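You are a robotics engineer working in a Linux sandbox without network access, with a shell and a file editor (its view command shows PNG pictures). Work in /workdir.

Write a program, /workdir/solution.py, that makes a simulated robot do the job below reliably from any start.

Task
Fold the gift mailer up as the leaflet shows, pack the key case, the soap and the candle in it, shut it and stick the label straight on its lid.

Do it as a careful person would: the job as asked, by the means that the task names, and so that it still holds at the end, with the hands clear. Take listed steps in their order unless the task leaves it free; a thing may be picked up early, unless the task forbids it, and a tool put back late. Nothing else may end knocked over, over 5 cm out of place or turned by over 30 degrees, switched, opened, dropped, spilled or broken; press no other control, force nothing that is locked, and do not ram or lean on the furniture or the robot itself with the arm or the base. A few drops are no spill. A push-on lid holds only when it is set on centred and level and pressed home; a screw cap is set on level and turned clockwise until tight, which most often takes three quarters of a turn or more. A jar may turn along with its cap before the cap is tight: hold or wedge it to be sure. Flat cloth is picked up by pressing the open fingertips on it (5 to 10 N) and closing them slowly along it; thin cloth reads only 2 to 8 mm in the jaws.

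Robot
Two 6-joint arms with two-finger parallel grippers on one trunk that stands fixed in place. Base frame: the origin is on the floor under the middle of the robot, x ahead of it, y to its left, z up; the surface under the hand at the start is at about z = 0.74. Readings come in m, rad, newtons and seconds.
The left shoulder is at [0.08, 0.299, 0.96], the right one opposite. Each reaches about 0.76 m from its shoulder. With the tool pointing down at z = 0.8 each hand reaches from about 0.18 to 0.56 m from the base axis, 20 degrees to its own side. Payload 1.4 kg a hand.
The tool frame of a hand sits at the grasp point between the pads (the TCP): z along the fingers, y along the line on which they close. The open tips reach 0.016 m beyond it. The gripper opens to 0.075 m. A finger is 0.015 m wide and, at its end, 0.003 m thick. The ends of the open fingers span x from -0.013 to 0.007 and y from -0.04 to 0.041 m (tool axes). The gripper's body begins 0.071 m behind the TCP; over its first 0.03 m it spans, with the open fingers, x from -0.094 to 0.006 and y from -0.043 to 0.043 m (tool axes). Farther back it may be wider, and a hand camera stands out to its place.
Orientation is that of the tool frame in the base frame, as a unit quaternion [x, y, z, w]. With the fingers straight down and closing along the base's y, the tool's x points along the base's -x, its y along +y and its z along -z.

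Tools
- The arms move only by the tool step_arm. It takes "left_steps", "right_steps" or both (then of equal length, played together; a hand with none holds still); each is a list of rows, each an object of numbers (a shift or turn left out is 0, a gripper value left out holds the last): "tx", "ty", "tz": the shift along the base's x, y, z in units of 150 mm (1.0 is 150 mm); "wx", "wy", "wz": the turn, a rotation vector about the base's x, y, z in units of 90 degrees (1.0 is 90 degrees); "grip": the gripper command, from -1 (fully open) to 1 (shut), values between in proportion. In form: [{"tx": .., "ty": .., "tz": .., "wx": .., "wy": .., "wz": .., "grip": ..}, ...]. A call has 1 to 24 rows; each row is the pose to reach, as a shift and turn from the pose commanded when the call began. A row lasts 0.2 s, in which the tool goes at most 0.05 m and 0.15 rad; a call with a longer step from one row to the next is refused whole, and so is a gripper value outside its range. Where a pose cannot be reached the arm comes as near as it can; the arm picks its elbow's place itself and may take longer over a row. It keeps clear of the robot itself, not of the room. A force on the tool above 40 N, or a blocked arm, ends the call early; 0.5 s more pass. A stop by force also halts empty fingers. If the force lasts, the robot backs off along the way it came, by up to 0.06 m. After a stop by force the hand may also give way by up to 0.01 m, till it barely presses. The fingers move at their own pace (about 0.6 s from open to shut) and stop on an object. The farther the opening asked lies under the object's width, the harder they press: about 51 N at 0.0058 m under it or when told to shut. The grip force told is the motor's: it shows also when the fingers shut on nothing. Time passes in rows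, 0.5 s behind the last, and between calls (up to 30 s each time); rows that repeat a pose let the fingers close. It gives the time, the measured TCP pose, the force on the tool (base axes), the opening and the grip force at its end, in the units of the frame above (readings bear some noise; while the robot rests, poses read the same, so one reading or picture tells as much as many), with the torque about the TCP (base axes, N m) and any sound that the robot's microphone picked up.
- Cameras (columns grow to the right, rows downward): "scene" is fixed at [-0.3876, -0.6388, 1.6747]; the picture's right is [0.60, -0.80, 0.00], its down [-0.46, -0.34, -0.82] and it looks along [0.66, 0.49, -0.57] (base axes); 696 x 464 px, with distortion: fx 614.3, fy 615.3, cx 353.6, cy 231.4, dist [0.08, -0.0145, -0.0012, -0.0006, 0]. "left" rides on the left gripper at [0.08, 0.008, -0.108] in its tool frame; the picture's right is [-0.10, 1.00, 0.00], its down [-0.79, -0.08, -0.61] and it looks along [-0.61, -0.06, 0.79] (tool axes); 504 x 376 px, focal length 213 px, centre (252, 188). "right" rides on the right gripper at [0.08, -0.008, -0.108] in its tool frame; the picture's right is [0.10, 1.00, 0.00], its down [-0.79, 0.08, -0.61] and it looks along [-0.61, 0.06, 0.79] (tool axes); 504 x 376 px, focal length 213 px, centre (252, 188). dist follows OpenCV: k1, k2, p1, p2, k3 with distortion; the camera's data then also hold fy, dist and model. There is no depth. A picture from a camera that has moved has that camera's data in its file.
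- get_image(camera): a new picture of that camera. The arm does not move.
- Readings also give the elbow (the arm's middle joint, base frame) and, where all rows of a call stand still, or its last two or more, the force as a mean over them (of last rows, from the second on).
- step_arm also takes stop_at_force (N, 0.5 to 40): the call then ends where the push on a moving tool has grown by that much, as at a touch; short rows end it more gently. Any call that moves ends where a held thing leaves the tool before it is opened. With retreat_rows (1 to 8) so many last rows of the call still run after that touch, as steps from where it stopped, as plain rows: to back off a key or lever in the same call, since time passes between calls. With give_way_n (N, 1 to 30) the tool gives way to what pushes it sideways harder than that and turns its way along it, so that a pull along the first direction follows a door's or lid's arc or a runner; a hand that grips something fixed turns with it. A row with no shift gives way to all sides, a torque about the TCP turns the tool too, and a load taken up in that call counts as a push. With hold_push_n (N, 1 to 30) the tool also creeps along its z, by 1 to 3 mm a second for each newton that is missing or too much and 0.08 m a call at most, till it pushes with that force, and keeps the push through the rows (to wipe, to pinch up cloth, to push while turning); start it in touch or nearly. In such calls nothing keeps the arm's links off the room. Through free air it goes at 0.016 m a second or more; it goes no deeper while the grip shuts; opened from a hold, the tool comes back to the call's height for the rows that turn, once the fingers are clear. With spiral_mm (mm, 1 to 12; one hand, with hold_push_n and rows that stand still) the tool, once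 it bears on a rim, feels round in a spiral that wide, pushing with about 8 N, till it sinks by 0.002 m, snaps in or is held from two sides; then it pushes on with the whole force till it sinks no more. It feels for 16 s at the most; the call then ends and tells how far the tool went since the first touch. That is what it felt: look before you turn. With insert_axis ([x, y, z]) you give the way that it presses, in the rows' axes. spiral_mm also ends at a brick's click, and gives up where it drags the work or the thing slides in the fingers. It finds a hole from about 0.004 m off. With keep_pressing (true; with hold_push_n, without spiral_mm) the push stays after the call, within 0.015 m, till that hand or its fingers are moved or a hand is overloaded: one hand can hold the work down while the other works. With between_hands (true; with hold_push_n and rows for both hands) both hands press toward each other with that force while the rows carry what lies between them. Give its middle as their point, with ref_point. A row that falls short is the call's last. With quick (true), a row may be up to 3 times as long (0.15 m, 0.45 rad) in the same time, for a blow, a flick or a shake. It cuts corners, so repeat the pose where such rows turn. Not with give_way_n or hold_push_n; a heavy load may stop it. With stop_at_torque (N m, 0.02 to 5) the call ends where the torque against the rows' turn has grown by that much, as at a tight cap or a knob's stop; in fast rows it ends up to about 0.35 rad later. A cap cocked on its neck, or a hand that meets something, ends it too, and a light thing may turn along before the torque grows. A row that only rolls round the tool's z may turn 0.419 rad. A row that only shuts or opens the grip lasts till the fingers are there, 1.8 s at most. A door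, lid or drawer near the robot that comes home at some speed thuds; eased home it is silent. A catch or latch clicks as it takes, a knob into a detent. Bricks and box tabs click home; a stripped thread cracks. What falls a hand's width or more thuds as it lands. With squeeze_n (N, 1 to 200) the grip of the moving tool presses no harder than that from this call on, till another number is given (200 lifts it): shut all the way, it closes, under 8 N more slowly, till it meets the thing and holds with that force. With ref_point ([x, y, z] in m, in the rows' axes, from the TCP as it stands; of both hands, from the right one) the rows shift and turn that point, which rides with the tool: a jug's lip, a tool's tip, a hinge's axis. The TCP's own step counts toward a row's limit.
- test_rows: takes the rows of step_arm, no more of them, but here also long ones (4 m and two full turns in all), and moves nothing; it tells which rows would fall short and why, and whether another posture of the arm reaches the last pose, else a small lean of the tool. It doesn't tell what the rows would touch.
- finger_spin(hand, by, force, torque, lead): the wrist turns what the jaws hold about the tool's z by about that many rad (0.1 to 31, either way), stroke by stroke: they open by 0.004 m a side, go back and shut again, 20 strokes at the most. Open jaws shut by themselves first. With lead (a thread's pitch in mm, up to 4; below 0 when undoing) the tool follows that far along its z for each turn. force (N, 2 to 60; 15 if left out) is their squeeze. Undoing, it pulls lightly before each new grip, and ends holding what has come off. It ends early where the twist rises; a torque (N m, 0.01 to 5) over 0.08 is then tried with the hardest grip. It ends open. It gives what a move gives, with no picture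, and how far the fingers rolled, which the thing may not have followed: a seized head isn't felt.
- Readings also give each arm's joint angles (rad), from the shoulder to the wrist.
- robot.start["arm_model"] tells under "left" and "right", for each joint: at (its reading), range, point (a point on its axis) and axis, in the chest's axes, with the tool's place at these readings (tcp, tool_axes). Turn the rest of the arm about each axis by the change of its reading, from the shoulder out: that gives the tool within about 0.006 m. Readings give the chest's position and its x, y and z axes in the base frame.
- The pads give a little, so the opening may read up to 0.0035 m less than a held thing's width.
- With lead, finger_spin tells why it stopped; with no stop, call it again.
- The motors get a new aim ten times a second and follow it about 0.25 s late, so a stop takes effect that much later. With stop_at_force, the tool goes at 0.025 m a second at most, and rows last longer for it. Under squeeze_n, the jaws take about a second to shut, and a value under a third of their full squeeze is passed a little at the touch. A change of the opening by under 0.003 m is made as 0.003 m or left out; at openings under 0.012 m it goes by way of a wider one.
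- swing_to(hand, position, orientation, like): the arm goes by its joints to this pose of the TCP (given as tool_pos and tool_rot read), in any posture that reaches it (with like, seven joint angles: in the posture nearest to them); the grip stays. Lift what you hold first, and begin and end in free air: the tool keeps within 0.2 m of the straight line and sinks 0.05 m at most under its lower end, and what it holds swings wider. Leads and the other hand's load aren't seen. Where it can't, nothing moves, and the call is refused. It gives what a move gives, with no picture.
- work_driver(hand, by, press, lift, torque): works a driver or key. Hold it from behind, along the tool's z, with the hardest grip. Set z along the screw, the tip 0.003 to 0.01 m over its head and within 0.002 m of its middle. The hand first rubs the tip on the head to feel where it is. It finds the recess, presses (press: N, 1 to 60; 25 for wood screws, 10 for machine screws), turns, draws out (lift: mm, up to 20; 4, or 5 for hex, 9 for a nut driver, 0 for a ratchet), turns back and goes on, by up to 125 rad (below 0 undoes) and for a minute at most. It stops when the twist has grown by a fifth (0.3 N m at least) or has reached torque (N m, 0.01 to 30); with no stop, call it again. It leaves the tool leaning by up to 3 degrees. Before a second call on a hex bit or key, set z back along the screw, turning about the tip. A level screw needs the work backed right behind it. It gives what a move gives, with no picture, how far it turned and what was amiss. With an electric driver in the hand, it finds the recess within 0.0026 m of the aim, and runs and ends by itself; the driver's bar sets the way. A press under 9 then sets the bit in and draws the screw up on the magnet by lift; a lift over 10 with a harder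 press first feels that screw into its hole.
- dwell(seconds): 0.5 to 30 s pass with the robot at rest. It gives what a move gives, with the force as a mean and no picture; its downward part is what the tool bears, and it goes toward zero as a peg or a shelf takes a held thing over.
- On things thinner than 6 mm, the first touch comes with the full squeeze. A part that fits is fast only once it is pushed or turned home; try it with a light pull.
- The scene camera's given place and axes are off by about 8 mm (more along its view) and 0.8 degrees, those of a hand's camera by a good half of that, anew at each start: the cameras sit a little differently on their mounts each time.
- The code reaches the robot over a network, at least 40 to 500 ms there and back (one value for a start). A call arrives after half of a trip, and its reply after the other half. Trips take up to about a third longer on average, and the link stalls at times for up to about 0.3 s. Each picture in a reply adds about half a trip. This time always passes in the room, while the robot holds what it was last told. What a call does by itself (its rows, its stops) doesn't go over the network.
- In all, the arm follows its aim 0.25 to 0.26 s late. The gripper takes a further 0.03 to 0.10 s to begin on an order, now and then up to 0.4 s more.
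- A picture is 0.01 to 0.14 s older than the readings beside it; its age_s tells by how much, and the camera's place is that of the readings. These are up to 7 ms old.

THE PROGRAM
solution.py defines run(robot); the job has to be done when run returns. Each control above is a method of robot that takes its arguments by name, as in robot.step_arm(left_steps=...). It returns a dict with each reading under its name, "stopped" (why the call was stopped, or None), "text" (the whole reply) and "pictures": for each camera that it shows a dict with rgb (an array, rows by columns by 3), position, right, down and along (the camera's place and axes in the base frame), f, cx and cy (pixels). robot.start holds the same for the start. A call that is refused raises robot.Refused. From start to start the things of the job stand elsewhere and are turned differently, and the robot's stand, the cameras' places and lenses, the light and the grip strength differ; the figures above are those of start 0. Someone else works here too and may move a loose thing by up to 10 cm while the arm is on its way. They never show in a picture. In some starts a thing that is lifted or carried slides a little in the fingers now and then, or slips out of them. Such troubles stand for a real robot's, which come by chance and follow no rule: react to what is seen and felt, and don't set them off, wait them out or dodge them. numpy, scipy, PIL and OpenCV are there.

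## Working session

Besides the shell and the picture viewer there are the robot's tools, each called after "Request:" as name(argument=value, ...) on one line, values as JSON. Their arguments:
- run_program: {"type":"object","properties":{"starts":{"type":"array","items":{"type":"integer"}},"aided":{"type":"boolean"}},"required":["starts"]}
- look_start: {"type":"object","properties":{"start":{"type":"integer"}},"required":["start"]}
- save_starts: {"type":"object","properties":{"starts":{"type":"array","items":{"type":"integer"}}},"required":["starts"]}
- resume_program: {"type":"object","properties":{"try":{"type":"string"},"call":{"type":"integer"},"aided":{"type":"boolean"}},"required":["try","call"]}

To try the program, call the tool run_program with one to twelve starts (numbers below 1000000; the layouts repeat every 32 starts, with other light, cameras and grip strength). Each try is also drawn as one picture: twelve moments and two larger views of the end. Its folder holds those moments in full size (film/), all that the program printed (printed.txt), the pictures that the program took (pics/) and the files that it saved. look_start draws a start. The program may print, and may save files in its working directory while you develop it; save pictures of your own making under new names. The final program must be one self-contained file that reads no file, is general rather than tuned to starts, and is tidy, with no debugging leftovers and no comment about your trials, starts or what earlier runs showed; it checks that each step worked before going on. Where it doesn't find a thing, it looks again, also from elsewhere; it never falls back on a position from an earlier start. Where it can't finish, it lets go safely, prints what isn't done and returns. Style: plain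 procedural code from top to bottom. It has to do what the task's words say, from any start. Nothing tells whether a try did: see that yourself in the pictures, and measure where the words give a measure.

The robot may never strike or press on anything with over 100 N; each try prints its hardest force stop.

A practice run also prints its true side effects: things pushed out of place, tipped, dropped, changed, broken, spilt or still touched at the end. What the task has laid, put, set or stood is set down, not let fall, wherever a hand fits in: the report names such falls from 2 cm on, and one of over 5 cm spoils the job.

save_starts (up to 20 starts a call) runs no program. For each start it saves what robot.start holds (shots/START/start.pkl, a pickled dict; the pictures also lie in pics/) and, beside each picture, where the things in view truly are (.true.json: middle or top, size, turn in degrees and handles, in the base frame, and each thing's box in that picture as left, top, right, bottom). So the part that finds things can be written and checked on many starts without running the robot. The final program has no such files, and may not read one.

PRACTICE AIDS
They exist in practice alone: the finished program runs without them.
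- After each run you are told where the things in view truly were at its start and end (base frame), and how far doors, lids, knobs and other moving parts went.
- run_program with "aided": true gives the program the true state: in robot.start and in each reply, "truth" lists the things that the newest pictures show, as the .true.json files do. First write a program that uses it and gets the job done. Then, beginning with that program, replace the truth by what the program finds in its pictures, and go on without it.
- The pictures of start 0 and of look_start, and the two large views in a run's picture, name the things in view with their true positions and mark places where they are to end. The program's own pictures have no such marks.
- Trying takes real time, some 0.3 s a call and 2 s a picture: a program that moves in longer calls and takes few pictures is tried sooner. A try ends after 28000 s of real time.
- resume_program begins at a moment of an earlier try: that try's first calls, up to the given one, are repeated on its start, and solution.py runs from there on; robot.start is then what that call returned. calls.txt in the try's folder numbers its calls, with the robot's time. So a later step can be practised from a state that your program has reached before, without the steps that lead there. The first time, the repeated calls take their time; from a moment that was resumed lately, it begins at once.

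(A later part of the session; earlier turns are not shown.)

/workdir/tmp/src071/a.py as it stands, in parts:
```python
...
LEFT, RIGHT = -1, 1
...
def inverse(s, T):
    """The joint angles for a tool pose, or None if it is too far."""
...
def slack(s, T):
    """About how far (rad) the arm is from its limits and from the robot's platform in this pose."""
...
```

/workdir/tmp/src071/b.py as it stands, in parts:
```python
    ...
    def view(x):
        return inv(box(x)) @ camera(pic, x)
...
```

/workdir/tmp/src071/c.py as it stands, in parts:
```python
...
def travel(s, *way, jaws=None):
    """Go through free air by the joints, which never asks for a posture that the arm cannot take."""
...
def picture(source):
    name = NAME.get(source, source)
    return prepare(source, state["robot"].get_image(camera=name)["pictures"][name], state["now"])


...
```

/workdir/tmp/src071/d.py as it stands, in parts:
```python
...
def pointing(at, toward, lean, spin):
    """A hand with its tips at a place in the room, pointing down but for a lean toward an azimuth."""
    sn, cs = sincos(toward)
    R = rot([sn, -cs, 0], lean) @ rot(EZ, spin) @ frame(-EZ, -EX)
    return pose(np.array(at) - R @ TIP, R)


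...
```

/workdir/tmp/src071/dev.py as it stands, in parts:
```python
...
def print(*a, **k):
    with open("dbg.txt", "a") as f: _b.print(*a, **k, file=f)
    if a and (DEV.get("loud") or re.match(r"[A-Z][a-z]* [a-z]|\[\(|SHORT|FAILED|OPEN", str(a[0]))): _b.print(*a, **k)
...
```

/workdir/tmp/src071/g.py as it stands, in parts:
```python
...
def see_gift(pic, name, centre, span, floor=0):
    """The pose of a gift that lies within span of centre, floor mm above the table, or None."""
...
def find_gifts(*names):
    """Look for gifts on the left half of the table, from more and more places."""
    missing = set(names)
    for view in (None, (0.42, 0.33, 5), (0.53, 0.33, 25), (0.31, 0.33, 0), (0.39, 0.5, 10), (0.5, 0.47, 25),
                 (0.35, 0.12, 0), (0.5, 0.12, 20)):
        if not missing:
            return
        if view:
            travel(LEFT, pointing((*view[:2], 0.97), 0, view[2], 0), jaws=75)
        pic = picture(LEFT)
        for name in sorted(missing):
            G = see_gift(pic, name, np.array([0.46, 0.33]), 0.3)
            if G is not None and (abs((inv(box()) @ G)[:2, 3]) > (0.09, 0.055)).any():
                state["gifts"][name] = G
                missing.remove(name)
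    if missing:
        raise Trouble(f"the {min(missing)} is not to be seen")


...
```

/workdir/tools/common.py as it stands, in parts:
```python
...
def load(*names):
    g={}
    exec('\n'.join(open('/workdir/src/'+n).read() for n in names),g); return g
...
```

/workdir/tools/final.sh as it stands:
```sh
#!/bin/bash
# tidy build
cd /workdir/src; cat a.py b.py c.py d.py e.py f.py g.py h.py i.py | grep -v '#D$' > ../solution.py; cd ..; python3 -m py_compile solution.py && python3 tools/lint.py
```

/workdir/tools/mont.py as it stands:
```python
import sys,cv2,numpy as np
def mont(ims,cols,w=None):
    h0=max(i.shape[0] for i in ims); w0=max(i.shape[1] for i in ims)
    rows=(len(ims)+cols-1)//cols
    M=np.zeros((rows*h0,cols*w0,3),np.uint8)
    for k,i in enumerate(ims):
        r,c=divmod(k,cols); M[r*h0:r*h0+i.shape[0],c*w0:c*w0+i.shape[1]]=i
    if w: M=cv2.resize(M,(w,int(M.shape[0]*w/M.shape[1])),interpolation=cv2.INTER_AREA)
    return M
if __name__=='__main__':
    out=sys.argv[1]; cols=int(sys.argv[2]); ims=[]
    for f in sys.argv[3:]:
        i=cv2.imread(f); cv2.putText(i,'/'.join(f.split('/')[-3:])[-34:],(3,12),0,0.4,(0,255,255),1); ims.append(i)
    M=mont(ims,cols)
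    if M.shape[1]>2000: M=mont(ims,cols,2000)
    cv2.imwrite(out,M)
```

View /workdir/tmp/m.png

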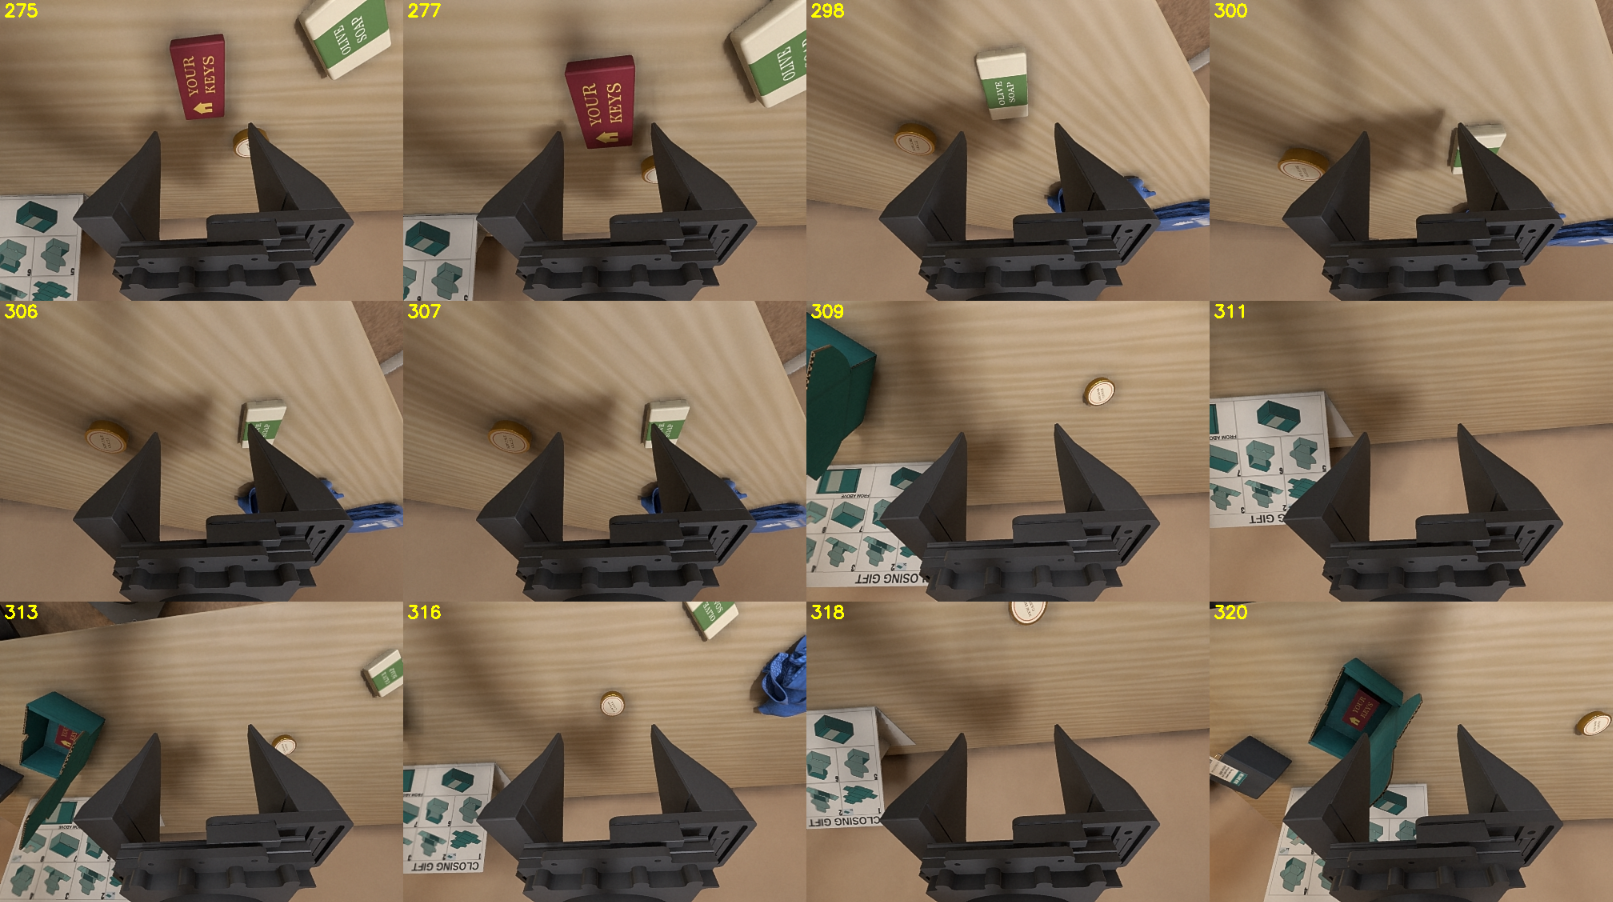

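```bash
cd /workdir && cat > tmp/e3.py <<'EOF'
import sys
sys.path.insert(0,'tools'); from sub import sub
sub('g.py','''                 (0.35, 0.12, 0), (0.5, 0.12, 20)):
        if not missing:
            return
        if view:
            travel(LEFT, pointing((*view[:2], 0.97), 0, view[2], 0), jaws=75)
        pic = picture(LEFT)
        for name in sorted(missing):
            G = see_gift(pic, name, np.array([0.46, 0.33]), 0.3)
''','''                 (0.35, 0.12, 0), (0.5, 0.12, 20), (0.28, 0.3, -10), (0.28, 0.58, 0), (0.4, 0.6, 15)):
        if not missing:
            return
        if view:
            travel(LEFT, pointing((*view[:2], 0.97), 0, view[2], 0), jaws=75)
        pic, middle = picture(LEFT), np.array([0.46, 0.5 if view and view[1] > 0.55 else 0.33])
        for name in sorted(missing):
            G = see_gift(pic, name, middle, 0.3)
''')
EOF
python3 tmp/e3.py; cat > tmp/s21.py <<'EOF'
import sys,glob; sys.path.insert(0,'/workdir/tools')
from common import *
import builtins
g=load('a.py','b.py','c.py','d.py','g.py','dev.py');globals().update({k:v for k,v in g.items() if not k.startswith('__')});print=builtins.print
for v in ((0.5,0.12,20),(0.28,0.3,-10),(0.28,0.58,0),(0.4,0.6,15)):
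    T=pointing((*v[:2],0.97),0,v[2],0); print(v, slack(LEFT,T), np.round(inverse(LEFT,T),2))
EOF
python3 tmp/s21.py; cat runs/071_start224/pics/316_left.json; sed -n '/^def prepare/,/^def /p' src/b.py
```

```text
(0.5, 0.12, 20) 0.2695092904266203 [0.4 0.7 0.8 1.3 1.7 0.4]
(0.28, 0.3, -10) 0.05799393021458665 [-0.   0.1  1.7  1.5  1.6 -0. ]
(0.28, 0.58, 0) 0.09166952629955993 [-0.8  0.5  1.2  1.4  1.6 -0.8]
(0.4, 0.6, 15) 0.11267656618930988 [-0.7  0.7  0.8  1.4  1.4 -0.7]
{"position": [0.2884, 0.5076, 1.0769], "right": [0.049, 0.9975, 0.0497], "down": [0.6212, -0.0693, 0.7805], "along": [0.7821, -0.0075, -0.6231], "f": 212.7, "cx": 252.0, "cy": 188.0, "age_s": 0.112}def prepare(source, raw, readings):
    """A picture with its arm's angles and with maps of how teal each pixel is."""
    pic = dict(raw, source=source)
    if source != "scene":
        pic["q"] = np.delete(readings[NAME[source] + "_joint angles"], 2)
    r, g, b = cv2.split(cv2.GaussianBlur(pic["rgb"].astype(np.float32), (0, 0), 0.6))
    cool = 0.6 * g + 0.4 * b
    pic["cool"] = cool - r
    pic["teal"] = (cool - r) / (cool + r + 10)
    pic["teal"][(pic["teal"] > 0) & ((b > 1.35 * g + 4) | (b < 0.55 * g - 4))] = 0
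    dark = cv2.dilate(r, np.ones((3, 3))) < 0.42 * np.median(r[pic["teal"] < -0.1])
    pic["teal"][dark] = np.maximum(pic["teal"][dark], -0.05)
    return pic


def given_camera(pic):
```

```bash
cd /workdir && tools/final.sh && cat > tools/ends.py <<'EOF'
import sys,cv2,glob,re; sys.path.insert(0,'/workdir/tools')
from mont import mont
import numpy as np
ims=[]
for run in sorted(glob.glob(f'/workdir/runs/{sys.argv[1]}_start*')):
    fs=sorted(glob.glob(run+'/pics/*left.png'),key=lambda f:int(re.search(r'(\d+)_left',f).group(1)))
    im=cv2.imread(fs[-1])[0:230,110:410]; im=cv2.convertScaleAbs(im,alpha=1.25)
    cv2.putText(im,run[-3:],(5,20),0,0.7,(0,255,255),2); ims.append(im)
cv2.imwrite('/workdir/tmp/m.png',mont(ims,4))
EOF
python3 tools/ends.py 071
```

```text
unused top ['_']
lines 1922 longest 140 >140: 0 prints 9 blank3 0
```

View /workdir/tmp/m.png

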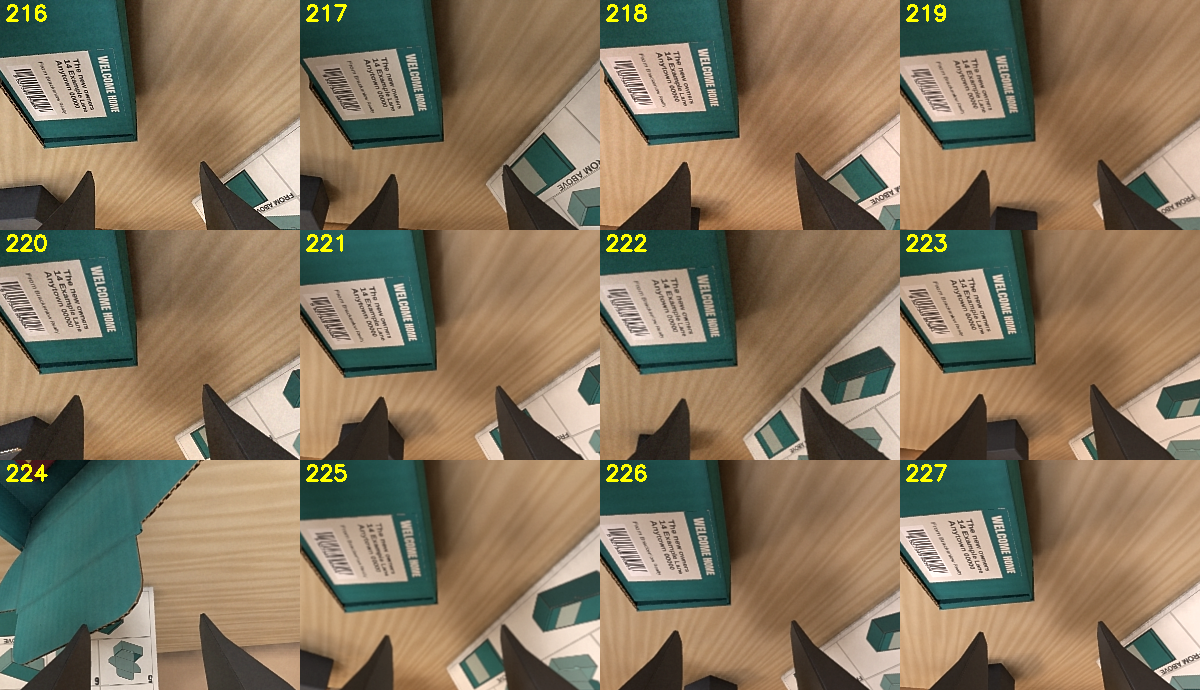

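Request:
run_program(starts=[224,228,229,230,231,232,233,234,235,236,237,238], aided=false)

```text
start 224: the program ran to its end; ended at 767 s after 421 calls; force stops 0; side effects: none; picture: runs/072_start224/film.png
truly, at the start (base frame, m): gift mailer middle [0.321, 0.067, 0.741], turned -92.0 degrees; key case middle [0.398, 0.435, 0.748], turned -178.0 degrees; gift mailer inside top [0.325, 0.067, 0.743], turned -92.0 degrees; soap middle [0.473, 0.303, 0.748], turned -167.0 degrees; candle middle [0.578, 0.404, 0.749], turned -177.0 degrees; label middle [0.5, -0.338, 0.815], turned -56.0 degrees; gift mailer right front ear middle [0.231, -0.037, 0.741], turned to -0.0 degrees (shut 90.0, open 0.0); gift mailer right outer wall middle [0.315, -0.056, 0.741], turned to -0.0 degrees (shut 90.0, open 0.0); gift mailer right wall top middle [0.314, -0.094, 0.741], turned to -0.0 degrees (shut 90.0, open 0.0); gift mailer front wall middle [0.235, 0.071, 0.741], turned to -0.0 degrees (shut 90.0, open 0.0); gift mailer right inner wall middle [0.312, -0.13, 0.741], turned to -0.0 degrees (shut 90.0, open 0.0); gift mailer right back ear middle [0.4, -0.044, 0.741], turned to 0.0 degrees (shut 90.0, open 0.0); gift mailer left inner wall middle [0.329, 0.265, 0.741], turned to -0.0 degrees (shut 90.0, open 0.0); gift mailer back wall middle [0.407, 0.063, 0.741], turned to -0.0 degrees (shut 90.0, open 0.0); gift mailer left wall top middle [0.328, 0.228, 0.741], turned to -0.0 degrees (shut 90.0, open 0.0); gift mailer left outer wall middle [0.326, 0.19, 0.741], turned to -0.0 degrees (shut 90.0, open 0.0)
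truly, at the end (base frame, m): label middle [0.453, 0.047, 0.81], turned -62.0 degrees; label feeder middle [0.532, -0.316, 0.777], turned -56.0 degrees; gift mailer left outer wall middle [0.402, 0.143, 0.776], turned to 89.6 degrees (shut 90.0, open 0.0); cream table lamp middle [0.46, -0.75, 0.777], turned -90.0 degrees
truly, parts that move: gift mailer right front ear turns from 90 (shut) to 0 (open) degrees: -0 at the start, -0 to 172 on the way, 89.5 at the end; gift mailer right outer wall turns from 90 (shut) to 0 (open) degrees: -0 at the start, -1.3 to 90.5 on the way, 89.6 at the end; gift mailer right wall top turns from 90 (shut) to 0 (open) degrees: -0 at the start, -0 to 99 on the way, 92 at the end; gift mailer front wall turns from 90 (shut) to 0 (open) degrees: -0 at the start, -6.2 to 89.6 on the way, 89.3 at the end; gift mailer right inner wall turns from 90 (shut) to 0 (open) degrees: -0 at the start, -0 to 110 on the way, 87.4 at the end; gift mailer right back ear turns from 90 (shut) to 0 (open) degrees: 0 at the start, -18 to 171.9 on the way, 89.5 at the end; gift mailer left inner wall turns from 90 (shut) to 0 (open) degrees: -0 at the start, -2.3 to 109.3 on the way, 87.5 at the end; gift mailer back wall turns from 90 (shut) to 0 (open) degrees: -0 at the start, -0 to 150.5 on the way, 91.1 at the end
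The mailer is folded, packed, shut and labelled.

start 228: the program ran to its end; ended at 795 s after 432 calls; force stops 0; side effects: none; picture: runs/072_start228/film.png
truly, at the start (base frame, m): gift mailer middle [0.378, 0.09, 0.741], turned -72.0 degrees; key case middle [0.446, 0.409, 0.748], turned 5.0 degrees; gift mailer inside top [0.382, 0.091, 0.743], turned -72.0 degrees; soap middle [0.615, 0.397, 0.748], turned 32.0 degrees; candle middle [0.33, 0.457, 0.749], turned 157.0 degrees; label middle [0.498, -0.233, 0.815], turned -118.0 degrees; gift mailer left inner wall middle [0.316, 0.278, 0.741], turned to -0.0 degrees (shut 90.0, open 0.0); gift mailer left wall top middle [0.328, 0.242, 0.741], turned to -0.0 degrees (shut 90.0, open 0.0); gift mailer left outer wall middle [0.34, 0.206, 0.741], turned to -0.0 degrees (shut 90.0, open 0.0); gift mailer left back ear middle [0.425, 0.218, 0.741], turned to 0.0 degrees (shut 90.0, open 0.0); label feeder middle [0.531, -0.251, 0.777], turned -118.0 degrees; gift mailer left front ear middle [0.264, 0.166, 0.741], turned to -0.0 degrees (shut 90.0, open 0.0); gift mailer left lid wing middle [0.507, 0.24, 0.741], turned to 0.0 degrees (shut 90.0, open 0.0); gift mailer right inner wall middle [0.439, -0.098, 0.741], turned to -0.0 degrees (shut 90.0, open 0.0); gift mailer back wall middle [0.46, 0.116, 0.741], turned to -0.0 degrees (shut 90.0, open 0.0); gift mailer front wall middle [0.296, 0.063, 0.741], turned to 0.0 degrees (shut 90.0, open 0.0)
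truly, at the end (base frame, m): label middle [0.453, 0.12, 0.81], turned -61.0 degrees; gift mailer left wall top middle [0.4, 0.212, 0.81], turned to 92.1 degrees (shut 90.0, open 0.0); gift mailer left outer wall middle [0.398, 0.214, 0.776], turned to 89.6 degrees (shut 90.0, open 0.0); gift mailer left inner wall middle [0.402, 0.208, 0.777], turned to 87.3 degrees (shut 90.0, open 0.0); cream table lamp middle [0.46, -0.7, 0.777], turned -90.0 degrees; gift mailer lid middle [0.443, 0.138, 0.808], turned to 91.5 degrees (shut 90.0, open 0.0); label feeder middle [0.531, -0.251, 0.777], turned -118.0 degrees; gift mailer front wall middle [0.397, 0.112, 0.776], turned to 89.3 degrees (shut 90.0, open 0.0); gift mailer tuck flap middle [0.4, 0.113, 0.775], turned to 88.1 degrees (shut 90.0, open 0.0); gift mailer back wall middle [0.486, 0.163, 0.776], turned to 91.1 degrees (shut 90.0, open 0.0)
truly, parts that move: gift mailer left inner wall turns from 90 (shut) to 0 (open) degrees: -0 at the start, -2.1 to 108.8 on the way, 87.3 at the end; gift mailer left wall top turns from 90 (shut) to 0 (open) degrees: -0 at the start, -2 to 98.5 on the way, 92.1 at the end; gift mailer left outer wall turns from 90 (shut) to 0 (open) degrees: -0 at the start, -1.4 to 90.6 on the way, 89.6 at the end; gift mailer left back ear turns from 90 (shut) to 0 (open) degrees: 0 at the start, -45.5 to 172 on the way, 89.7 at the end; gift mailer left front ear turns from 90 (shut) to 0 (open) degrees: -0 at the start, -0 to 172 on the way, 90 at the end; gift mailer left lid wing turns from 90 (shut) to 0 (open) degrees: 0 at the start, -0.3 to 172 on the way, 102.3 at the end; gift mailer right inner wall turns from 90 (shut) to 0 (open) degrees: -0 at the start, -0 to 110 on the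 way, 87.7 at the end; gift mailer back wall turns from 90 (shut) to 0 (open) degrees: -0 at the start, -0.3 to 97.5 on the way, 91.1 at the end
The mailer is folded, packed, shut and labelled.

start 229: the program ran to its end; ended at 731 s after 410 calls; force stops 0; side effects: none; picture: runs/072_start229/film.png
truly, at the start (base frame, m): gift mailer middle [0.414, -0.116, 0.741], turned -89.0 degrees; key case middle [0.344, 0.245, 0.748], turned 83.0 degrees; gift mailer inside top [0.418, -0.116, 0.743], turned -89.0 degrees; soap middle [0.564, 0.192, 0.748], turned -46.0 degrees; candle middle [0.441, 0.399, 0.749], turned 160.0 degrees; label middle [0.502, -0.415, 0.815], turned -96.0 degrees; gift mailer front wall middle [0.328, -0.117, 0.741], turned to 0.0 degrees (shut 90.0, open 0.0); gift mailer right front ear middle [0.331, -0.225, 0.741], turned to -0.0 degrees (shut 90.0, open 0.0); gift mailer left front ear middle [0.328, -0.009, 0.741], turned to -0.0 degrees (shut 90.0, open 0.0); gift mailer right outer wall middle [0.415, -0.239, 0.741], turned to -0.0 degrees (shut 90.0, open 0.0); gift mailer right wall top middle [0.416, -0.277, 0.741], turned to -0.0 degrees (shut 90.0, open 0.0); gift mailer left outer wall middle [0.412, 0.007, 0.741], turned to -0.0 degrees (shut 90.0, open 0.0); gift mailer back wall middle [0.5, -0.115, 0.741], turned to -0.0 degrees (shut 90.0, open 0.0); gift mailer right inner wall middle [0.416, -0.314, 0.741], turned to -0.0 degrees (shut 90.0, open 0.0); gift mailer right back ear middle [0.5, -0.222, 0.741], turned to 0.0 degrees (shut 90.0, open 0.0); gift mailer left wall top middle [0.412, 0.045, 0.741], turned to -0.0 degrees (shut 90.0, open 0.0)
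truly, at the end (base frame, m): label middle [0.455, 0.039, 0.81], turned -65.0 degrees; label feeder middle [0.54, -0.419, 0.777], turned -96.0 degrees; gift mailer left outer wall middle [0.405, 0.138, 0.776], turned to 89.6 degrees (shut 90.0, open 0.0)
truly, parts that move: gift mailer front wall turns from 90 (shut) to 0 (open) degrees: 0 at the start, -8.2 to 89.6 on the way, 89.3 at the end; gift mailer right front ear turns from 90 (shut) to 0 (open) degrees: -0 at the start, -0 to 172 on the way, 89.6 at the end; gift mailer left front ear turns from 90 (shut) to 0 (open) degrees: -0 at the start, -0 to 172 on the way, 90 at the end; gift mailer right outer wall turns from 90 (shut) to 0 (open) degrees: -0 at the start, -1.4 to 90.5 on the way, 89.6 at the end; gift mailer right wall top turns from 90 (shut) to 0 (open) degrees: -0 at the start, -0 to 99.1 on the way, 92.1 at the end; gift mailer left outer wall turns from 90 (shut) to 0 (open) degrees: -0 at the start, -1.3 to 90.6 on the way, 89.6 at the end; gift mailer back wall turns from 90 (shut) to 0 (open) degrees: -0 at the start, -0.2 to 98.1 on the way, 91.1 at the end; gift mailer right inner wall turns from 90 (shut) to 0 (open) degrees: -0 at the start, -0 to 99.4 on the way, 87.3 at the end
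The mailer is folded, packed, shut and labelled.

start 230: the program ran to its end; ended at 762 s after 453 calls; force stops 0; side effects: none; picture: runs/072_start230/film.png
truly, at the start (base frame, m): gift mailer middle [0.352, 0.099, 0.741], turned -125.0 degrees; key case middle [0.255, 0.297, 0.748], turned 90.0 degrees; gift mailer inside top [0.355, 0.097, 0.743], turned -125.0 degrees; soap middle [0.598, 0.379, 0.748], turned -8.0 degrees; candle middle [0.323, 0.426, 0.749], turned -84.0 degrees; label middle [0.284, -0.25, 0.815], turned -116.0 degrees; label feeder middle [0.318, -0.267, 0.777], turned -116.0 degrees; gift mailer left front ear middle [0.344, 0.236, 0.741], turned to -0.0 degrees (shut 90.0, open 0.0); gift mailer left wall top middle [0.444, 0.231, 0.741], turned to -0.0 degrees (shut 90.0, open 0.0); gift mailer left outer wall middle [0.422, 0.2, 0.741], turned to -0.0 degrees (shut 90.0, open 0.0); gift mailer front wall middle [0.282, 0.148, 0.741], turned to 0.0 degrees (shut 90.0, open 0.0); gift mailer left inner wall middle [0.465, 0.262, 0.741], turned to -0.0 degrees (shut 90.0, open 0.0); gift mailer left back ear middle [0.483, 0.14, 0.741], turned to 0.0 degrees (shut 90.0, open 0.0); cream table lamp middle [0.41, -0.7, 0.777], turned -90.0 degrees; gift mailer right inner wall middle [0.24, -0.064, 0.741], turned to -0.0 degrees (shut 90.0, open 0.0); gift mailer right lid wing middle [0.434, -0.082, 0.741], turned to 0.0 degrees (shut 90.0, open 0.0)
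truly, at the end (base frame, m): label middle [0.452, 0.098, 0.81], turned -64.0 degrees; label feeder middle [0.318, -0.267, 0.777], turned -116.0 degrees; cream table lamp middle [0.41, -0.7, 0.777], turned -90.0 degrees; gift mailer left outer wall middle [0.402, 0.198, 0.776], turned to 89.6 degrees (shut 90.0, open 0.0); gift mailer lid middle [0.441, 0.118, 0.808], turned to 91.5 degrees (shut 90.0, open 0.0)
truly, parts that move: gift mailer left front ear turns from 90 (shut) to 0 (open) degrees: -0 at the start, -0 to 172 on the way, 89.4 at the end; gift mailer left wall top turns from 90 (shut) to 0 (open) degrees: -0 at the start, -1.8 to 98.8 on the way, 92.5 at the end; gift mailer left outer wall turns from 90 (shut) to 0 (open) degrees: -0 at the start, -1.7 to 90.6 on the way, 89.6 at the end; gift mailer front wall turns from 90 (shut) to 0 (open) degrees: 0 at the start, -4.4 to 89.5 on the way, 89.3 at the end; gift mailer left inner wall turns from 90 (shut) to 0 (open) degrees: -0 at the start, -2 to 99.3 on the way, 86.7 at the end; gift mailer left back ear turns from 90 (shut) to 0 (open) degrees: 0 at the start, -49.8 to 172 on the way, 89.5 at the end; gift mailer right inner wall turns from 90 (shut) to 0 (open) degrees: -0 at the start, -0 to 110 on the way, 87.2 at the end; gift mailer right lid wing turns from 90 (shut) to 0 (open) degrees: 0 at the start, 0 to 172 on the way, 103.1 at the end
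The mailer is folded, packed, shut and labelled.

start 231: the program ran to its end; ended at 711 s after 407 calls; force stops 0; side effects: none; picture: runs/072_start231/film.png
truly, at the start (base frame, m): gift mailer middle [0.425, 0.04, 0.741], turned -83.0 degrees; key case middle [0.408, 0.523, 0.748], turned -42.0 degrees; gift mailer inside top [0.429, 0.04, 0.743], turned -83.0 degrees; soap middle [0.423, 0.375, 0.748], turned 59.0 degrees; candle middle [0.671, 0.258, 0.749], turned 16.0 degrees; label middle [0.389, -0.262, 0.815], turned -114.0 degrees; gift mailer left inner wall middle [0.401, 0.236, 0.741], turned to -0.0 degrees (shut 90.0, open 0.0); gift mailer left wall top middle [0.405, 0.199, 0.741], turned to -0.0 degrees (shut 90.0, open 0.0); label feeder middle [0.424, -0.278, 0.777], turned -114.0 degrees; gift mailer left outer wall middle [0.41, 0.162, 0.741], turned to -0.0 degrees (shut 90.0, open 0.0); gift mailer left front ear middle [0.328, 0.136, 0.741], turned to -0.0 degrees (shut 90.0, open 0.0); gift mailer left back ear middle [0.496, 0.157, 0.741], turned to 0.0 degrees (shut 90.0, open 0.0); gift mailer left lid wing middle [0.581, 0.162, 0.741], turned to 0.0 degrees (shut 90.0, open 0.0); gift mailer front wall middle [0.34, 0.029, 0.741], turned to 0.0 degrees (shut 90.0, open 0.0); gift mailer right inner wall middle [0.449, -0.157, 0.741], turned to -0.0 degrees (shut 90.0, open 0.0); gift mailer back wall middle [0.51, 0.05, 0.741], turned to -0.0 degrees (shut 90.0, open 0.0)
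truly, at the end (base frame, m): label middle [0.459, 0.081, 0.81], turned -64.0 degrees; label feeder middle [0.424, -0.278, 0.777], turned -114.0 degrees; gift mailer left wall top middle [0.41, 0.176, 0.81], turned to 92.7 degrees (shut 90.0, open 0.0); gift mailer left outer wall middle [0.409, 0.179, 0.776], turned to 89.6 degrees (shut 90.0, open 0.0); gift mailer left lid wing middle [0.418, 0.165, 0.784], turned to 102.3 degrees (shut 90.0, open 0.0); cream table lamp middle [0.51, -0.7, 0.777], turned -90.0 degrees
truly, parts that move: gift mailer left inner wall turns from 90 (shut) to 0 (open) degrees: -0 at the start, -2.1 to 108.5 on the way, 86.7 at the end; gift mailer left wall top turns from 90 (shut) to 0 (open) degrees: -0 at the start, -1.9 to 97.6 on the way, 92.7 at the end; gift mailer left outer wall turns from 90 (shut) to 0 (open) degrees: -0 at the start, -2.5 to 90.7 on the way, 89.6 at the end; gift mailer left front ear turns from 90 (shut) to 0 (open) degrees: -0 at the start, -0 to 172 on the way, 90 at the end; gift mailer left back ear turns from 90 (shut) to 0 (open) degrees: 0 at the start, -41.2 to 172 on the way, 89.6 at the end; gift mailer left lid wing turns from 90 (shut) to 0 (open) degrees: 0 at the start, -1.8 to 172 on the way, 102.3 at the end; gift mailer front wall turns from 90 (shut) to 0 (open) degrees: 0 at the start, -6 to 89.8 on the way, 89.3 at the end; gift mailer right inner wall turns from 90 (shut) to 0 (open) degrees: -0 at the start, -0 to 109.3 on the way, 87.2 at the end
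The mailer is folded, packed, shut and labelled.

start 232: the program ran to its end; ended at 912 s after 524 calls; force stops 0; side effects: none; picture: runs/072_start232/film.png
truly, at the start (base frame, m): gift mailer middle [0.481, 0.204, 0.741], turned 95.0 degrees; key case middle [0.345, 0.467, 0.748], turned -170.0 degrees; gift mailer inside top [0.477, 0.203, 0.743], turned 95.0 degrees; soap middle [0.332, 0.374, 0.748], turned 135.0 degrees; candle middle [0.479, 0.528, 0.749], turned -120.0 degrees; label middle [0.429, -0.271, 0.815], turned -112.0 degrees; gift mailer right back ear middle [0.386, 0.303, 0.741], turned to 0.0 degrees (shut 90.0, open 0.0); gift mailer left lid wing middle [0.321, 0.086, 0.741], turned to 0.0 degrees (shut 90.0, open 0.0); gift mailer right lid wing middle [0.302, 0.289, 0.741], turned to 0.0 degrees (shut 90.0, open 0.0); gift mailer right wall top middle [0.465, 0.364, 0.741], turned to -0.0 degrees (shut 90.0, open 0.0); gift mailer right inner wall middle [0.462, 0.4, 0.741], turned to -0.0 degrees (shut 90.0, open 0.0); gift mailer right outer wall middle [0.469, 0.326, 0.741], turned to -0.0 degrees (shut 90.0, open 0.0); gift mailer left back ear middle [0.407, 0.088, 0.741], turned to 0.0 degrees (shut 90.0, open 0.0); gift mailer tuck flap middle [0.231, 0.18, 0.741], turned to -0.0 degrees (shut 90.0, open 0.0); gift mailer lid middle [0.311, 0.187, 0.741], turned to -0.0 degrees (shut 90.0, open 0.0); gift mailer back wall middle [0.395, 0.195, 0.741], turned to -0.0 degrees (shut 90.0, open 0.0)
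truly, at the end (base frame, m): label middle [0.455, 0.076, 0.81], turned -66.0 degrees; label feeder middle [0.464, -0.285, 0.777], turned -112.0 degrees; gift mailer left wall top middle [0.41, 0.173, 0.81], turned to 91.8 degrees (shut 90.0, open 0.0); cream table lamp middle [0.46, -0.7, 0.777], turned -90.0 degrees; gift mailer left inner wall middle [0.412, 0.169, 0.777], turned to 87.6 degrees (shut 90.0, open 0.0)
truly, parts that move: gift mailer right back ear turns from 90 (shut) to 0 (open) degrees: 0 at the start, -19.7 to 172 on the way, 90 at the end; gift mailer left lid wing turns from 90 (shut) to 0 (open) degrees: 0 at the start, -0.5 to 172 on the way, 102.4 at the end; gift mailer right lid wing turns from 90 (shut) to 0 (open) degrees: 0 at the start, 0 to 172 on the way, 103.1 at the end; gift mailer right wall top turns from 90 (shut) to 0 (open) degrees: -0 at the start, -0.1 to 99 on the way, 92.2 at the end; gift mailer right inner wall turns from 90 (shut) to 0 (open) degrees: -0 at the start, -0 to 109.9 on the way, 87.2 at the end; gift mailer right outer wall turns from 90 (shut) to 0 (open) degrees: -0 at the start, -1.3 to 90.5 on the way, 89.6 at the end; gift mailer left back ear turns from 90 (shut) to 0 (open) degrees: 0 at the start, -40.5 to 172 on the way, 89.5 at the end; gift mailer tuck flap turns from 90 (shut) to 0 (open) degrees: -0 at the start, -0 to 114.6 on the way, 88.1 at the end
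The mailer is folded, packed, shut and labelled.

start 233: the program ran to its end; ended at 768 s after 432 calls; force stops 0; side effects: none; picture: runs/072_start233/film.png
truly, at the start (base frame, m): gift mailer middle [0.353, 0.012, 0.741], turned -91.0 degrees; key case middle [0.653, 0.314, 0.748], turned 112.0 degrees; gift mailer inside top [0.357, 0.012, 0.743], turned -91.0 degrees; soap middle [0.425, 0.365, 0.748], turned 13.0 degrees; candle middle [0.485, 0.252, 0.749], turned -59.0 degrees; label middle [0.29, -0.354, 0.815], turned -105.0 degrees; gift mailer right front ear middle [0.266, -0.093, 0.741], turned to -0.0 degrees (shut 90.0, open 0.0); gift mailer front wall middle [0.268, 0.014, 0.741], turned to 0.0 degrees (shut 90.0, open 0.0); gift mailer right outer wall middle [0.35, -0.111, 0.741], turned to -0.0 degrees (shut 90.0, open 0.0); gift mailer right wall top middle [0.349, -0.149, 0.741], turned to -0.0 degrees (shut 90.0, open 0.0); gift mailer left front ear middle [0.272, 0.122, 0.741], turned to -0.0 degrees (shut 90.0, open 0.0); gift mailer right inner wall middle [0.348, -0.185, 0.741], turned to -0.0 degrees (shut 90.0, open 0.0); gift mailer right back ear middle [0.435, -0.098, 0.741], turned to 0.0 degrees (shut 90.0, open 0.0); gift mailer back wall middle [0.44, 0.01, 0.741], turned to -0.0 degrees (shut 90.0, open 0.0); gift mailer left outer wall middle [0.357, 0.135, 0.741], turned to -0.0 degrees (shut 90.0, open 0.0); gift mailer left wall top middle [0.358, 0.173, 0.741], turned to -0.0 degrees (shut 90.0, open 0.0)
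truly, at the end (base frame, m): label middle [0.448, 0.052, 0.81], turned -68.0 degrees; label feeder middle [0.327, -0.364, 0.777], turned -105.0 degrees
truly, parts that move: gift mailer right front ear turns from 90 (shut) to 0 (open) degrees: -0 at the start, -0 to 172 on the way, 90 at the end; gift mailer front wall turns from 90 (shut) to 0 (open) degrees: 0 at the start, -3.8 to 89.6 on the way, 89.3 at the end; gift mailer right outer wall turns from 90 (shut) to 0 (open) degrees: -0 at the start, -1.3 to 90.5 on the way, 89.6 at the end; gift mailer right wall top turns from 90 (shut) to 0 (open) degrees: -0 at the start, -0 to 99.1 on the way, 91.5 at the end; gift mailer left front ear turns from 90 (shut) to 0 (open) degrees: -0 at the start, -0 to 172 on the way, 89.6 at the end; gift mailer right inner wall turns from 90 (shut) to 0 (open) degrees: -0 at the start, -0 to 109.8 on the way, 87.9 at the end; gift mailer right back ear turns from 90 (shut) to 0 (open) degrees: 0 at the start, -22.7 to 172 on the way, 90 at the end; gift mailer back wall turns from 90 (shut) to 0 (open) degrees: -0 at the start, -0 to 95.3 on the way, 91.1 at the end
The mailer is folded, packed, shut and labelled.

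start 234: the program ran to its end; ended at 748 s after 436 calls; force stops 0; side effects: none; picture: runs/072_start234/film.png
truly, at the start (base frame, m): gift mailer middle [0.361, -0.027, 0.741], turned -71.0 degrees; key case middle [0.428, 0.368, 0.748], turned 158.0 degrees; gift mailer inside top [0.365, -0.026, 0.743], turned -71.0 degrees; soap middle [0.412, 0.246, 0.748], turned 176.0 degrees; candle middle [0.524, 0.257, 0.749], turned 3.0 degrees; label middle [0.453, -0.392, 0.815], turned -102.0 degrees; gift mailer front wall middle [0.28, -0.055, 0.741], turned to 0.0 degrees (shut 90.0, open 0.0); gift mailer right front ear middle [0.317, -0.157, 0.741], turned to -0.0 degrees (shut 90.0, open 0.0); gift mailer left inner wall middle [0.296, 0.16, 0.741], turned to -0.0 degrees (shut 90.0, open 0.0); gift mailer right outer wall middle [0.402, -0.143, 0.741], turned to -0.0 degrees (shut 90.0, open 0.0); gift mailer left wall top middle [0.308, 0.125, 0.741], turned to -0.0 degrees (shut 90.0, open 0.0); gift mailer right wall top middle [0.415, -0.179, 0.741], turned to -0.0 degrees (shut 90.0, open 0.0); gift mailer left back ear middle [0.405, 0.103, 0.741], turned to 0.0 degrees (shut 90.0, open 0.0); gift mailer back wall middle [0.443, 0.002, 0.741], turned to -0.0 degrees (shut 90.0, open 0.0); gift mailer left outer wall middle [0.32, 0.089, 0.741], turned to -0.0 degrees (shut 90.0, open 0.0); gift mailer left front ear middle [0.246, 0.047, 0.741], turned to -0.0 degrees (shut 90.0, open 0.0)
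truly, at the end (base frame, m): label middle [0.436, 0.044, 0.81], turned -60.0 degrees; label feeder middle [0.49, -0.4, 0.777], turned -102.0 degrees
truly, parts that move: gift mailer front wall turns from 90 (shut) to 0 (open) degrees: 0 at the start, -5 to 89.6 on the way, 89.3 at the end; gift mailer right front ear turns from 90 (shut) to 0 (open) degrees: -0 at the start, -0 to 172 on the way, 89.5 at the end; gift mailer left inner wall turns from 90 (shut) to 0 (open) degrees: -0 at the start, -2.3 to 109.4 on the way, 88.2 at the end; gift mailer right outer wall turns from 90 (shut) to 0 (open) degrees: -0 at the start, -1.4 to 90.5 on the way, 89.6 at the end; gift mailer left wall top turns from 90 (shut) to 0 (open) degrees: -0 at the start, -2.1 to 94.8 on the way, 91.2 at the end; gift mailer right wall top turns from 90 (shut) to 0 (open) degrees: -0 at the start, -0 to 99 on the way, 91.6 at the end; gift mailer left back ear turns from 90 (shut) to 0 (open) degrees: 0 at the start, -34.3 to 172 on the way, 89.5 at the end; gift mailer back wall turns from 90 (shut) to 0 (open) degrees: -0 at the start, -0.2 to 98.9 on the way, 91.1 at the end
The mailer is folded, packed, shut and labelled.

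start 235: the program ran to its end; ended at 855 s after 444 calls; force stops 0; side effects: none; picture: runs/072_start235/film.png
truly, at the start (base frame, m): gift mailer middle [0.464, 0.027, 0.741], turned -104.0 degrees; key case middle [0.62, 0.368, 0.748], turned 164.0 degrees; gift mailer inside top [0.468, 0.026, 0.743], turned -104.0 degrees; soap middle [0.405, 0.405, 0.748], turned 95.0 degrees; candle middle [0.484, 0.346, 0.749], turned -18.0 degrees; label middle [0.56, -0.335, 0.815], turned -123.0 degrees; gift mailer right front ear middle [0.357, -0.058, 0.741], turned to -0.0 degrees (shut 90.0, open 0.0); gift mailer front wall middle [0.381, 0.047, 0.741], turned to 0.0 degrees (shut 90.0, open 0.0); gift mailer right outer wall middle [0.435, -0.092, 0.741], turned to -0.0 degrees (shut 90.0, open 0.0); gift mailer right wall top middle [0.426, -0.129, 0.741], turned to -0.0 degrees (shut 90.0, open 0.0); gift mailer right inner wall middle [0.418, -0.165, 0.741], turned to -0.0 degrees (shut 90.0, open 0.0); gift mailer left front ear middle [0.407, 0.152, 0.741], turned to -0.0 degrees (shut 90.0, open 0.0); gift mailer right back ear middle [0.521, -0.097, 0.741], turned to 0.0 degrees (shut 90.0, open 0.0); gift mailer left inner wall middle [0.51, 0.22, 0.741], turned to -0.0 degrees (shut 90.0, open 0.0); gift mailer left wall top middle [0.501, 0.184, 0.741], turned to -0.0 degrees (shut 90.0, open 0.0); gift mailer left outer wall middle [0.493, 0.147, 0.741], turned to -0.0 degrees (shut 90.0, open 0.0)
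truly, at the end (base frame, m): label middle [0.445, 0.041, 0.81], turned -60.0 degrees; gift mailer left wall top middle [0.392, 0.133, 0.81], turned to 92.1 degrees (shut 90.0, open 0.0); gift mailer left outer wall middle [0.39, 0.136, 0.776], turned to 89.6 degrees (shut 90.0, open 0.0); gift mailer left inner wall middle [0.394, 0.129, 0.777], turned to 87.3 degrees (shut 90.0, open 0.0); label feeder middle [0.592, -0.355, 0.777], turned -123.0 degrees
truly, parts that move: gift mailer right front ear turns from 90 (shut) to 0 (open) degrees: -0 at the start, -0 to 172 on the way, 89.5 at the end; gift mailer front wall turns from 90 (shut) to 0 (open) degrees: 0 at the start, -4.8 to 90.4 on the way, 89.3 at the end; gift mailer right outer wall turns from 90 (shut) to 0 (open) degrees: -0 at the start, -1.2 to 90.5 on the way, 89.6 at the end; gift mailer right wall top turns from 90 (shut) to 0 (open) degrees: -0 at the start, -0.1 to 99 on the way, 92.4 at the end; gift mailer right inner wall turns from 90 (shut) to 0 (open) degrees: -0 at the start, -0 to 109.7 on the way, 87 at the end; gift mailer left front ear turns from 90 (shut) to 0 (open) degrees: -0 at the start, -0.9 to 172 on the way, 89.5 at the end; gift mailer right back ear turns from 90 (shut) to 0 (open) degrees: 0 at the start, -30.3 to 171.9 on the way, 90 at the end; gift mailer left inner wall turns from 90 (shut) to 0 (open) degrees: -0 at the start, -2.6 to 111.1 on the way, 87.3 at the end
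The mailer is folded, packed, shut and labelled.

start 236: the program ran to its end; ended at 866 s after 498 calls; force stops 0; side effects: none; picture: runs/072_start236/film.png
truly, at the start (base frame, m): gift mailer middle [0.516, 0.061, 0.741], turned 56.0 degrees; key case middle [0.411, 0.34, 0.748], turned 39.0 degrees; gift mailer inside top [0.512, 0.063, 0.743], turned 56.0 degrees; soap middle [0.561, 0.443, 0.748], turned 36.0 degrees; candle middle [0.639, 0.347, 0.749], turned -111.0 degrees; label middle [0.511, -0.317, 0.815], turned -113.0 degrees; gift mailer left lid wing middle [0.318, 0.071, 0.741], turned to 0.0 degrees (shut 90.0, open 0.0); gift mailer left back ear middle [0.385, 0.019, 0.741], turned to 0.0 degrees (shut 90.0, open 0.0); gift mailer left inner wall middle [0.405, -0.103, 0.741], turned to -0.0 degrees (shut 90.0, open 0.0); gift mailer left wall top middle [0.425, -0.072, 0.741], turned to -0.0 degrees (shut 90.0, open 0.0); gift mailer left outer wall middle [0.447, -0.041, 0.741], turned to -0.0 degrees (shut 90.0, open 0.0); gift mailer lid middle [0.375, 0.156, 0.741], turned to -0.0 degrees (shut 90.0, open 0.0); gift mailer back wall middle [0.444, 0.109, 0.741], turned to -0.0 degrees (shut 90.0, open 0.0); gift mailer left front ear middle [0.525, -0.076, 0.741], turned to -0.0 degrees (shut 90.0, open 0.0); gift mailer tuck flap middle [0.308, 0.202, 0.741], turned to -0.0 degrees (shut 90.0, open 0.0); gift mailer front wall middle [0.587, 0.013, 0.741], turned to 0.0 degrees (shut 90.0, open 0.0)
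truly, at the end (base frame, m): label middle [0.444, 0.038, 0.81], turned -62.0 degrees; label feeder middle [0.546, -0.332, 0.777], turned -114.0 degrees
truly, parts that move: gift mailer left lid wing turns from 90 (shut) to 0 (open) degrees: 0 at the start, -0.3 to 172 on the way, 102.3 at the end; gift mailer left back ear turns from 90 (shut) to 0 (open) degrees: 0 at the start, -51.6 to 172 on the way, 89.5 at the end; gift mailer left inner wall turns from 90 (shut) to 0 (open) degrees: -0 at the start, -1.9 to 108.6 on the way, 87.2 at the end; gift mailer left wall top turns from 90 (shut) to 0 (open) degrees: -0 at the start, -1.8 to 98.9 on the way, 92.2 at the end; gift mailer left outer wall turns from 90 (shut) to 0 (open) degrees: -0 at the start, -1.4 to 90.5 on the way, 89.6 at the end; gift mailer lid turns from 90 (shut) to 0 (open) degrees: -0 at the start, -8.4 to 91.5 on the way, 91.5 at the end; gift mailer back wall turns from 90 (shut) to 0 (open) degrees: -0 at the start, -0.1 to 96.7 on the way, 91.1 at the end; gift mailer left front ear turns from 90 (shut) to 0 (open) degrees: -0 at the start, -0 to 172 on the way, 89.6 at the end
The mailer is folded, packed, shut and labelled.

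start 237: the program ran to its end; ended at 844 s after 445 calls; force stops 0; side effects: none; picture: runs/072_start237/film.png
truly, at the start (base frame, m): gift mailer middle [0.387, 0.0, 0.741], turned -65.0 degrees; key case middle [0.41, 0.332, 0.748], turned 5.0 degrees; gift mailer inside top [0.391, 0.002, 0.743], turned -65.0 degrees; soap middle [0.641, 0.354, 0.748], turned -138.0 degrees; candle middle [0.594, 0.242, 0.749], turned 72.0 degrees; label middle [0.397, -0.33, 0.815], turned -115.0 degrees; gift mailer front wall middle [0.31, -0.037, 0.741], turned to 0.0 degrees (shut 90.0, open 0.0); gift mailer right front ear middle [0.357, -0.134, 0.741], turned to -0.0 degrees (shut 90.0, open 0.0); gift mailer right outer wall middle [0.44, -0.111, 0.741], turned to -0.0 degrees (shut 90.0, open 0.0); gift mailer right wall top middle [0.456, -0.146, 0.741], turned to -0.0 degrees (shut 90.0, open 0.0); gift mailer left front ear middle [0.265, 0.061, 0.741], turned to -0.0 degrees (shut 90.0, open 0.0); gift mailer right inner wall middle [0.472, -0.179, 0.741], turned to -0.0 degrees (shut 90.0, open 0.0); gift mailer back wall middle [0.465, 0.037, 0.741], turned to -0.0 degrees (shut 90.0, open 0.0); gift mailer right back ear middle [0.51, -0.061, 0.741], turned to 0.0 degrees (shut 90.0, open 0.0); gift mailer left outer wall middle [0.335, 0.111, 0.741], turned to -0.0 degrees (shut 90.0, open 0.0); gift mailer left wall top middle [0.318, 0.145, 0.741], turned to -0.0 degrees (shut 90.0, open 0.0)
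truly, at the end (base frame, m): label middle [0.451, 0.044, 0.81], turned -68.0 degrees; label feeder middle [0.432, -0.346, 0.777], turned -115.0 degrees
truly, parts that move: gift mailer front wall turns from 90 (shut) to 0 (open) degrees: 0 at the start, -4.7 to 89.6 on the way, 89.3 at the end; gift mailer right front ear turns from 90 (shut) to 0 (open) degrees: -0 at the start, -0 to 172 on the way, 90 at the end; gift mailer right outer wall turns from 90 (shut) to 0 (open) degrees: -0 at the start, -1.3 to 90.5 on the way, 89.6 at the end; gift mailer right wall top turns from 90 (shut) to 0 (open) degrees: -0 at the start, -0 to 99 on the way, 91.6 at the end; gift mailer left front ear turns from 90 (shut) to 0 (open) degrees: -0 at the start, -0 to 172 on the way, 90 at the end; gift mailer right inner wall turns from 90 (shut) to 0 (open) degrees: -0 at the start, -0 to 109.8 on the way, 87.8 at the end; gift mailer back wall turns from 90 (shut) to 0 (open) degrees: -0 at the start, -0.2 to 96.4 on the way, 91.1 at the end; gift mailer right back ear turns from 90 (shut) to 0 (open) degrees: 0 at the start, -21.6 to 171.9 on the way, 90 at the end
The mailer is folded, packed, shut and labelled.

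start 238: the program ran to its end; ended at 755 s after 448 calls; force stops 0; side effects: none; picture: runs/072_start238/film.png
truly, at the start (base frame, m): gift mailer middle [0.403, -0.046, 0.741], turned -108.0 degrees; key case middle [0.521, 0.32, 0.748], turned -33.0 degrees; gift mailer inside top [0.407, -0.048, 0.743], turned -108.0 degrees; soap middle [0.334, 0.28, 0.748], turned 174.0 degrees; candle middle [0.573, 0.096, 0.749], turned 165.0 degrees; label middle [0.491, -0.334, 0.815], turned -66.0 degrees; gift mailer right outer wall middle [0.365, -0.163, 0.741], turned to -0.0 degrees (shut 90.0, open 0.0); gift mailer right wall top middle [0.353, -0.199, 0.741], turned to -0.0 degrees (shut 90.0, open 0.0); gift mailer right inner wall middle [0.341, -0.234, 0.741], turned to -0.0 degrees (shut 90.0, open 0.0); gift mailer right front ear middle [0.289, -0.122, 0.741], turned to -0.0 degrees (shut 90.0, open 0.0); gift mailer right back ear middle [0.45, -0.175, 0.741], turned to 0.0 degrees (shut 90.0, open 0.0); gift mailer front wall middle [0.321, -0.02, 0.741], turned to 0.0 degrees (shut 90.0, open 0.0); gift mailer back wall middle [0.485, -0.073, 0.741], turned to -0.0 degrees (shut 90.0, open 0.0); gift mailer left front ear middle [0.356, 0.082, 0.741], turned to -0.0 degrees (shut 90.0, open 0.0); gift mailer right lid wing middle [0.532, -0.196, 0.741], turned to 0.0 degrees (shut 90.0, open 0.0); label feeder middle [0.526, -0.319, 0.777], turned -66.0 degrees
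truly, at the end (base frame, m): label middle [0.439, 0.047, 0.81], turned -63.0 degrees; gift mailer left wall top middle [0.392, 0.141, 0.81], turned to 92.2 degrees (shut 90.0, open 0.0); label feeder middle [0.526, -0.319, 0.777], turned -66.0 degrees; gift mailer left outer wall middle [0.39, 0.144, 0.776], turned to 89.6 degrees (shut 90.0, open 0.0); gift mailer left lid wing middle [0.4, 0.13, 0.784], turned to 102.4 degrees (shut 90.0, open 0.0)
truly, parts that move: gift mailer right outer wall turns from 90 (shut) to 0 (open) degrees: -0 at the start, -1.4 to 90.5 on the way, 89.6 at the end; gift mailer right wall top turns from 90 (shut) to 0 (open) degrees: -0 at the start, -0 to 99 on the way, 92.7 at the end; gift mailer right inner wall turns from 90 (shut) to 0 (open) degrees: -0 at the start, -0 to 105.8 on the way, 86.7 at the end; gift mailer right front ear turns from 90 (shut) to 0 (open) degrees: -0 at the start, -0 to 172 on the way, 89.5 at the end; gift mailer right back ear turns from 90 (shut) to 0 (open) degrees: 0 at the start, -28.1 to 172 on the way, 89.5 at the end; gift mailer front wall turns from 90 (shut) to 0 (open) degrees: 0 at the start, -5.1 to 90.1 on the way, 89.3 at the end; gift mailer back wall turns from 90 (shut) to 0 (open) degrees: -0 at the start, -0.1 to 96.9 on the way, 91.1 at the end; gift mailer left front ear turns from 90 (shut) to 0 (open) degrees: -0 at the start, -0.9 to 172 on the way, 90 at the end
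The mailer is folded, packed, shut and labelled.
```

```bash
cd /workdir && cp solution.py tmp/solution072.py && rm -rf tmp/src072 && cp -r src tmp/src072 && grep -c '#D' solution.py; python3 tools/ends.py 072; ls runs | tail -13; wc -l runs/072_start224/calls.txt; ls runs/072_start224/pics | grep left.png | sort -n | tr '\n' ' '
```

```text
0
071_start227
072_start224
072_start228
072_start229
072_start230
072_start231
072_start232
072_start233
072_start234
072_start235
072_start236
072_start237
072_start238
421 runs/072_start224/calls.txt
000_left.png 004_left.png 007_left.png 009_left.png 021_left.png 026_left.png 030_left.png 032_left.png 035_left.png 052_left.png 054_left.png 072_left.png 077_left.png 079_left.png 106_left.png 144_left.png 163_left.png 204_left.png 274_left.png 276_left.png 299_left.png 301_left.png 324_left.png 326_left.png 364_left.png 408_left.png 410_left.png 419_left.png 432_left.png 435_left.png 460_left.png 461_left.png 
```

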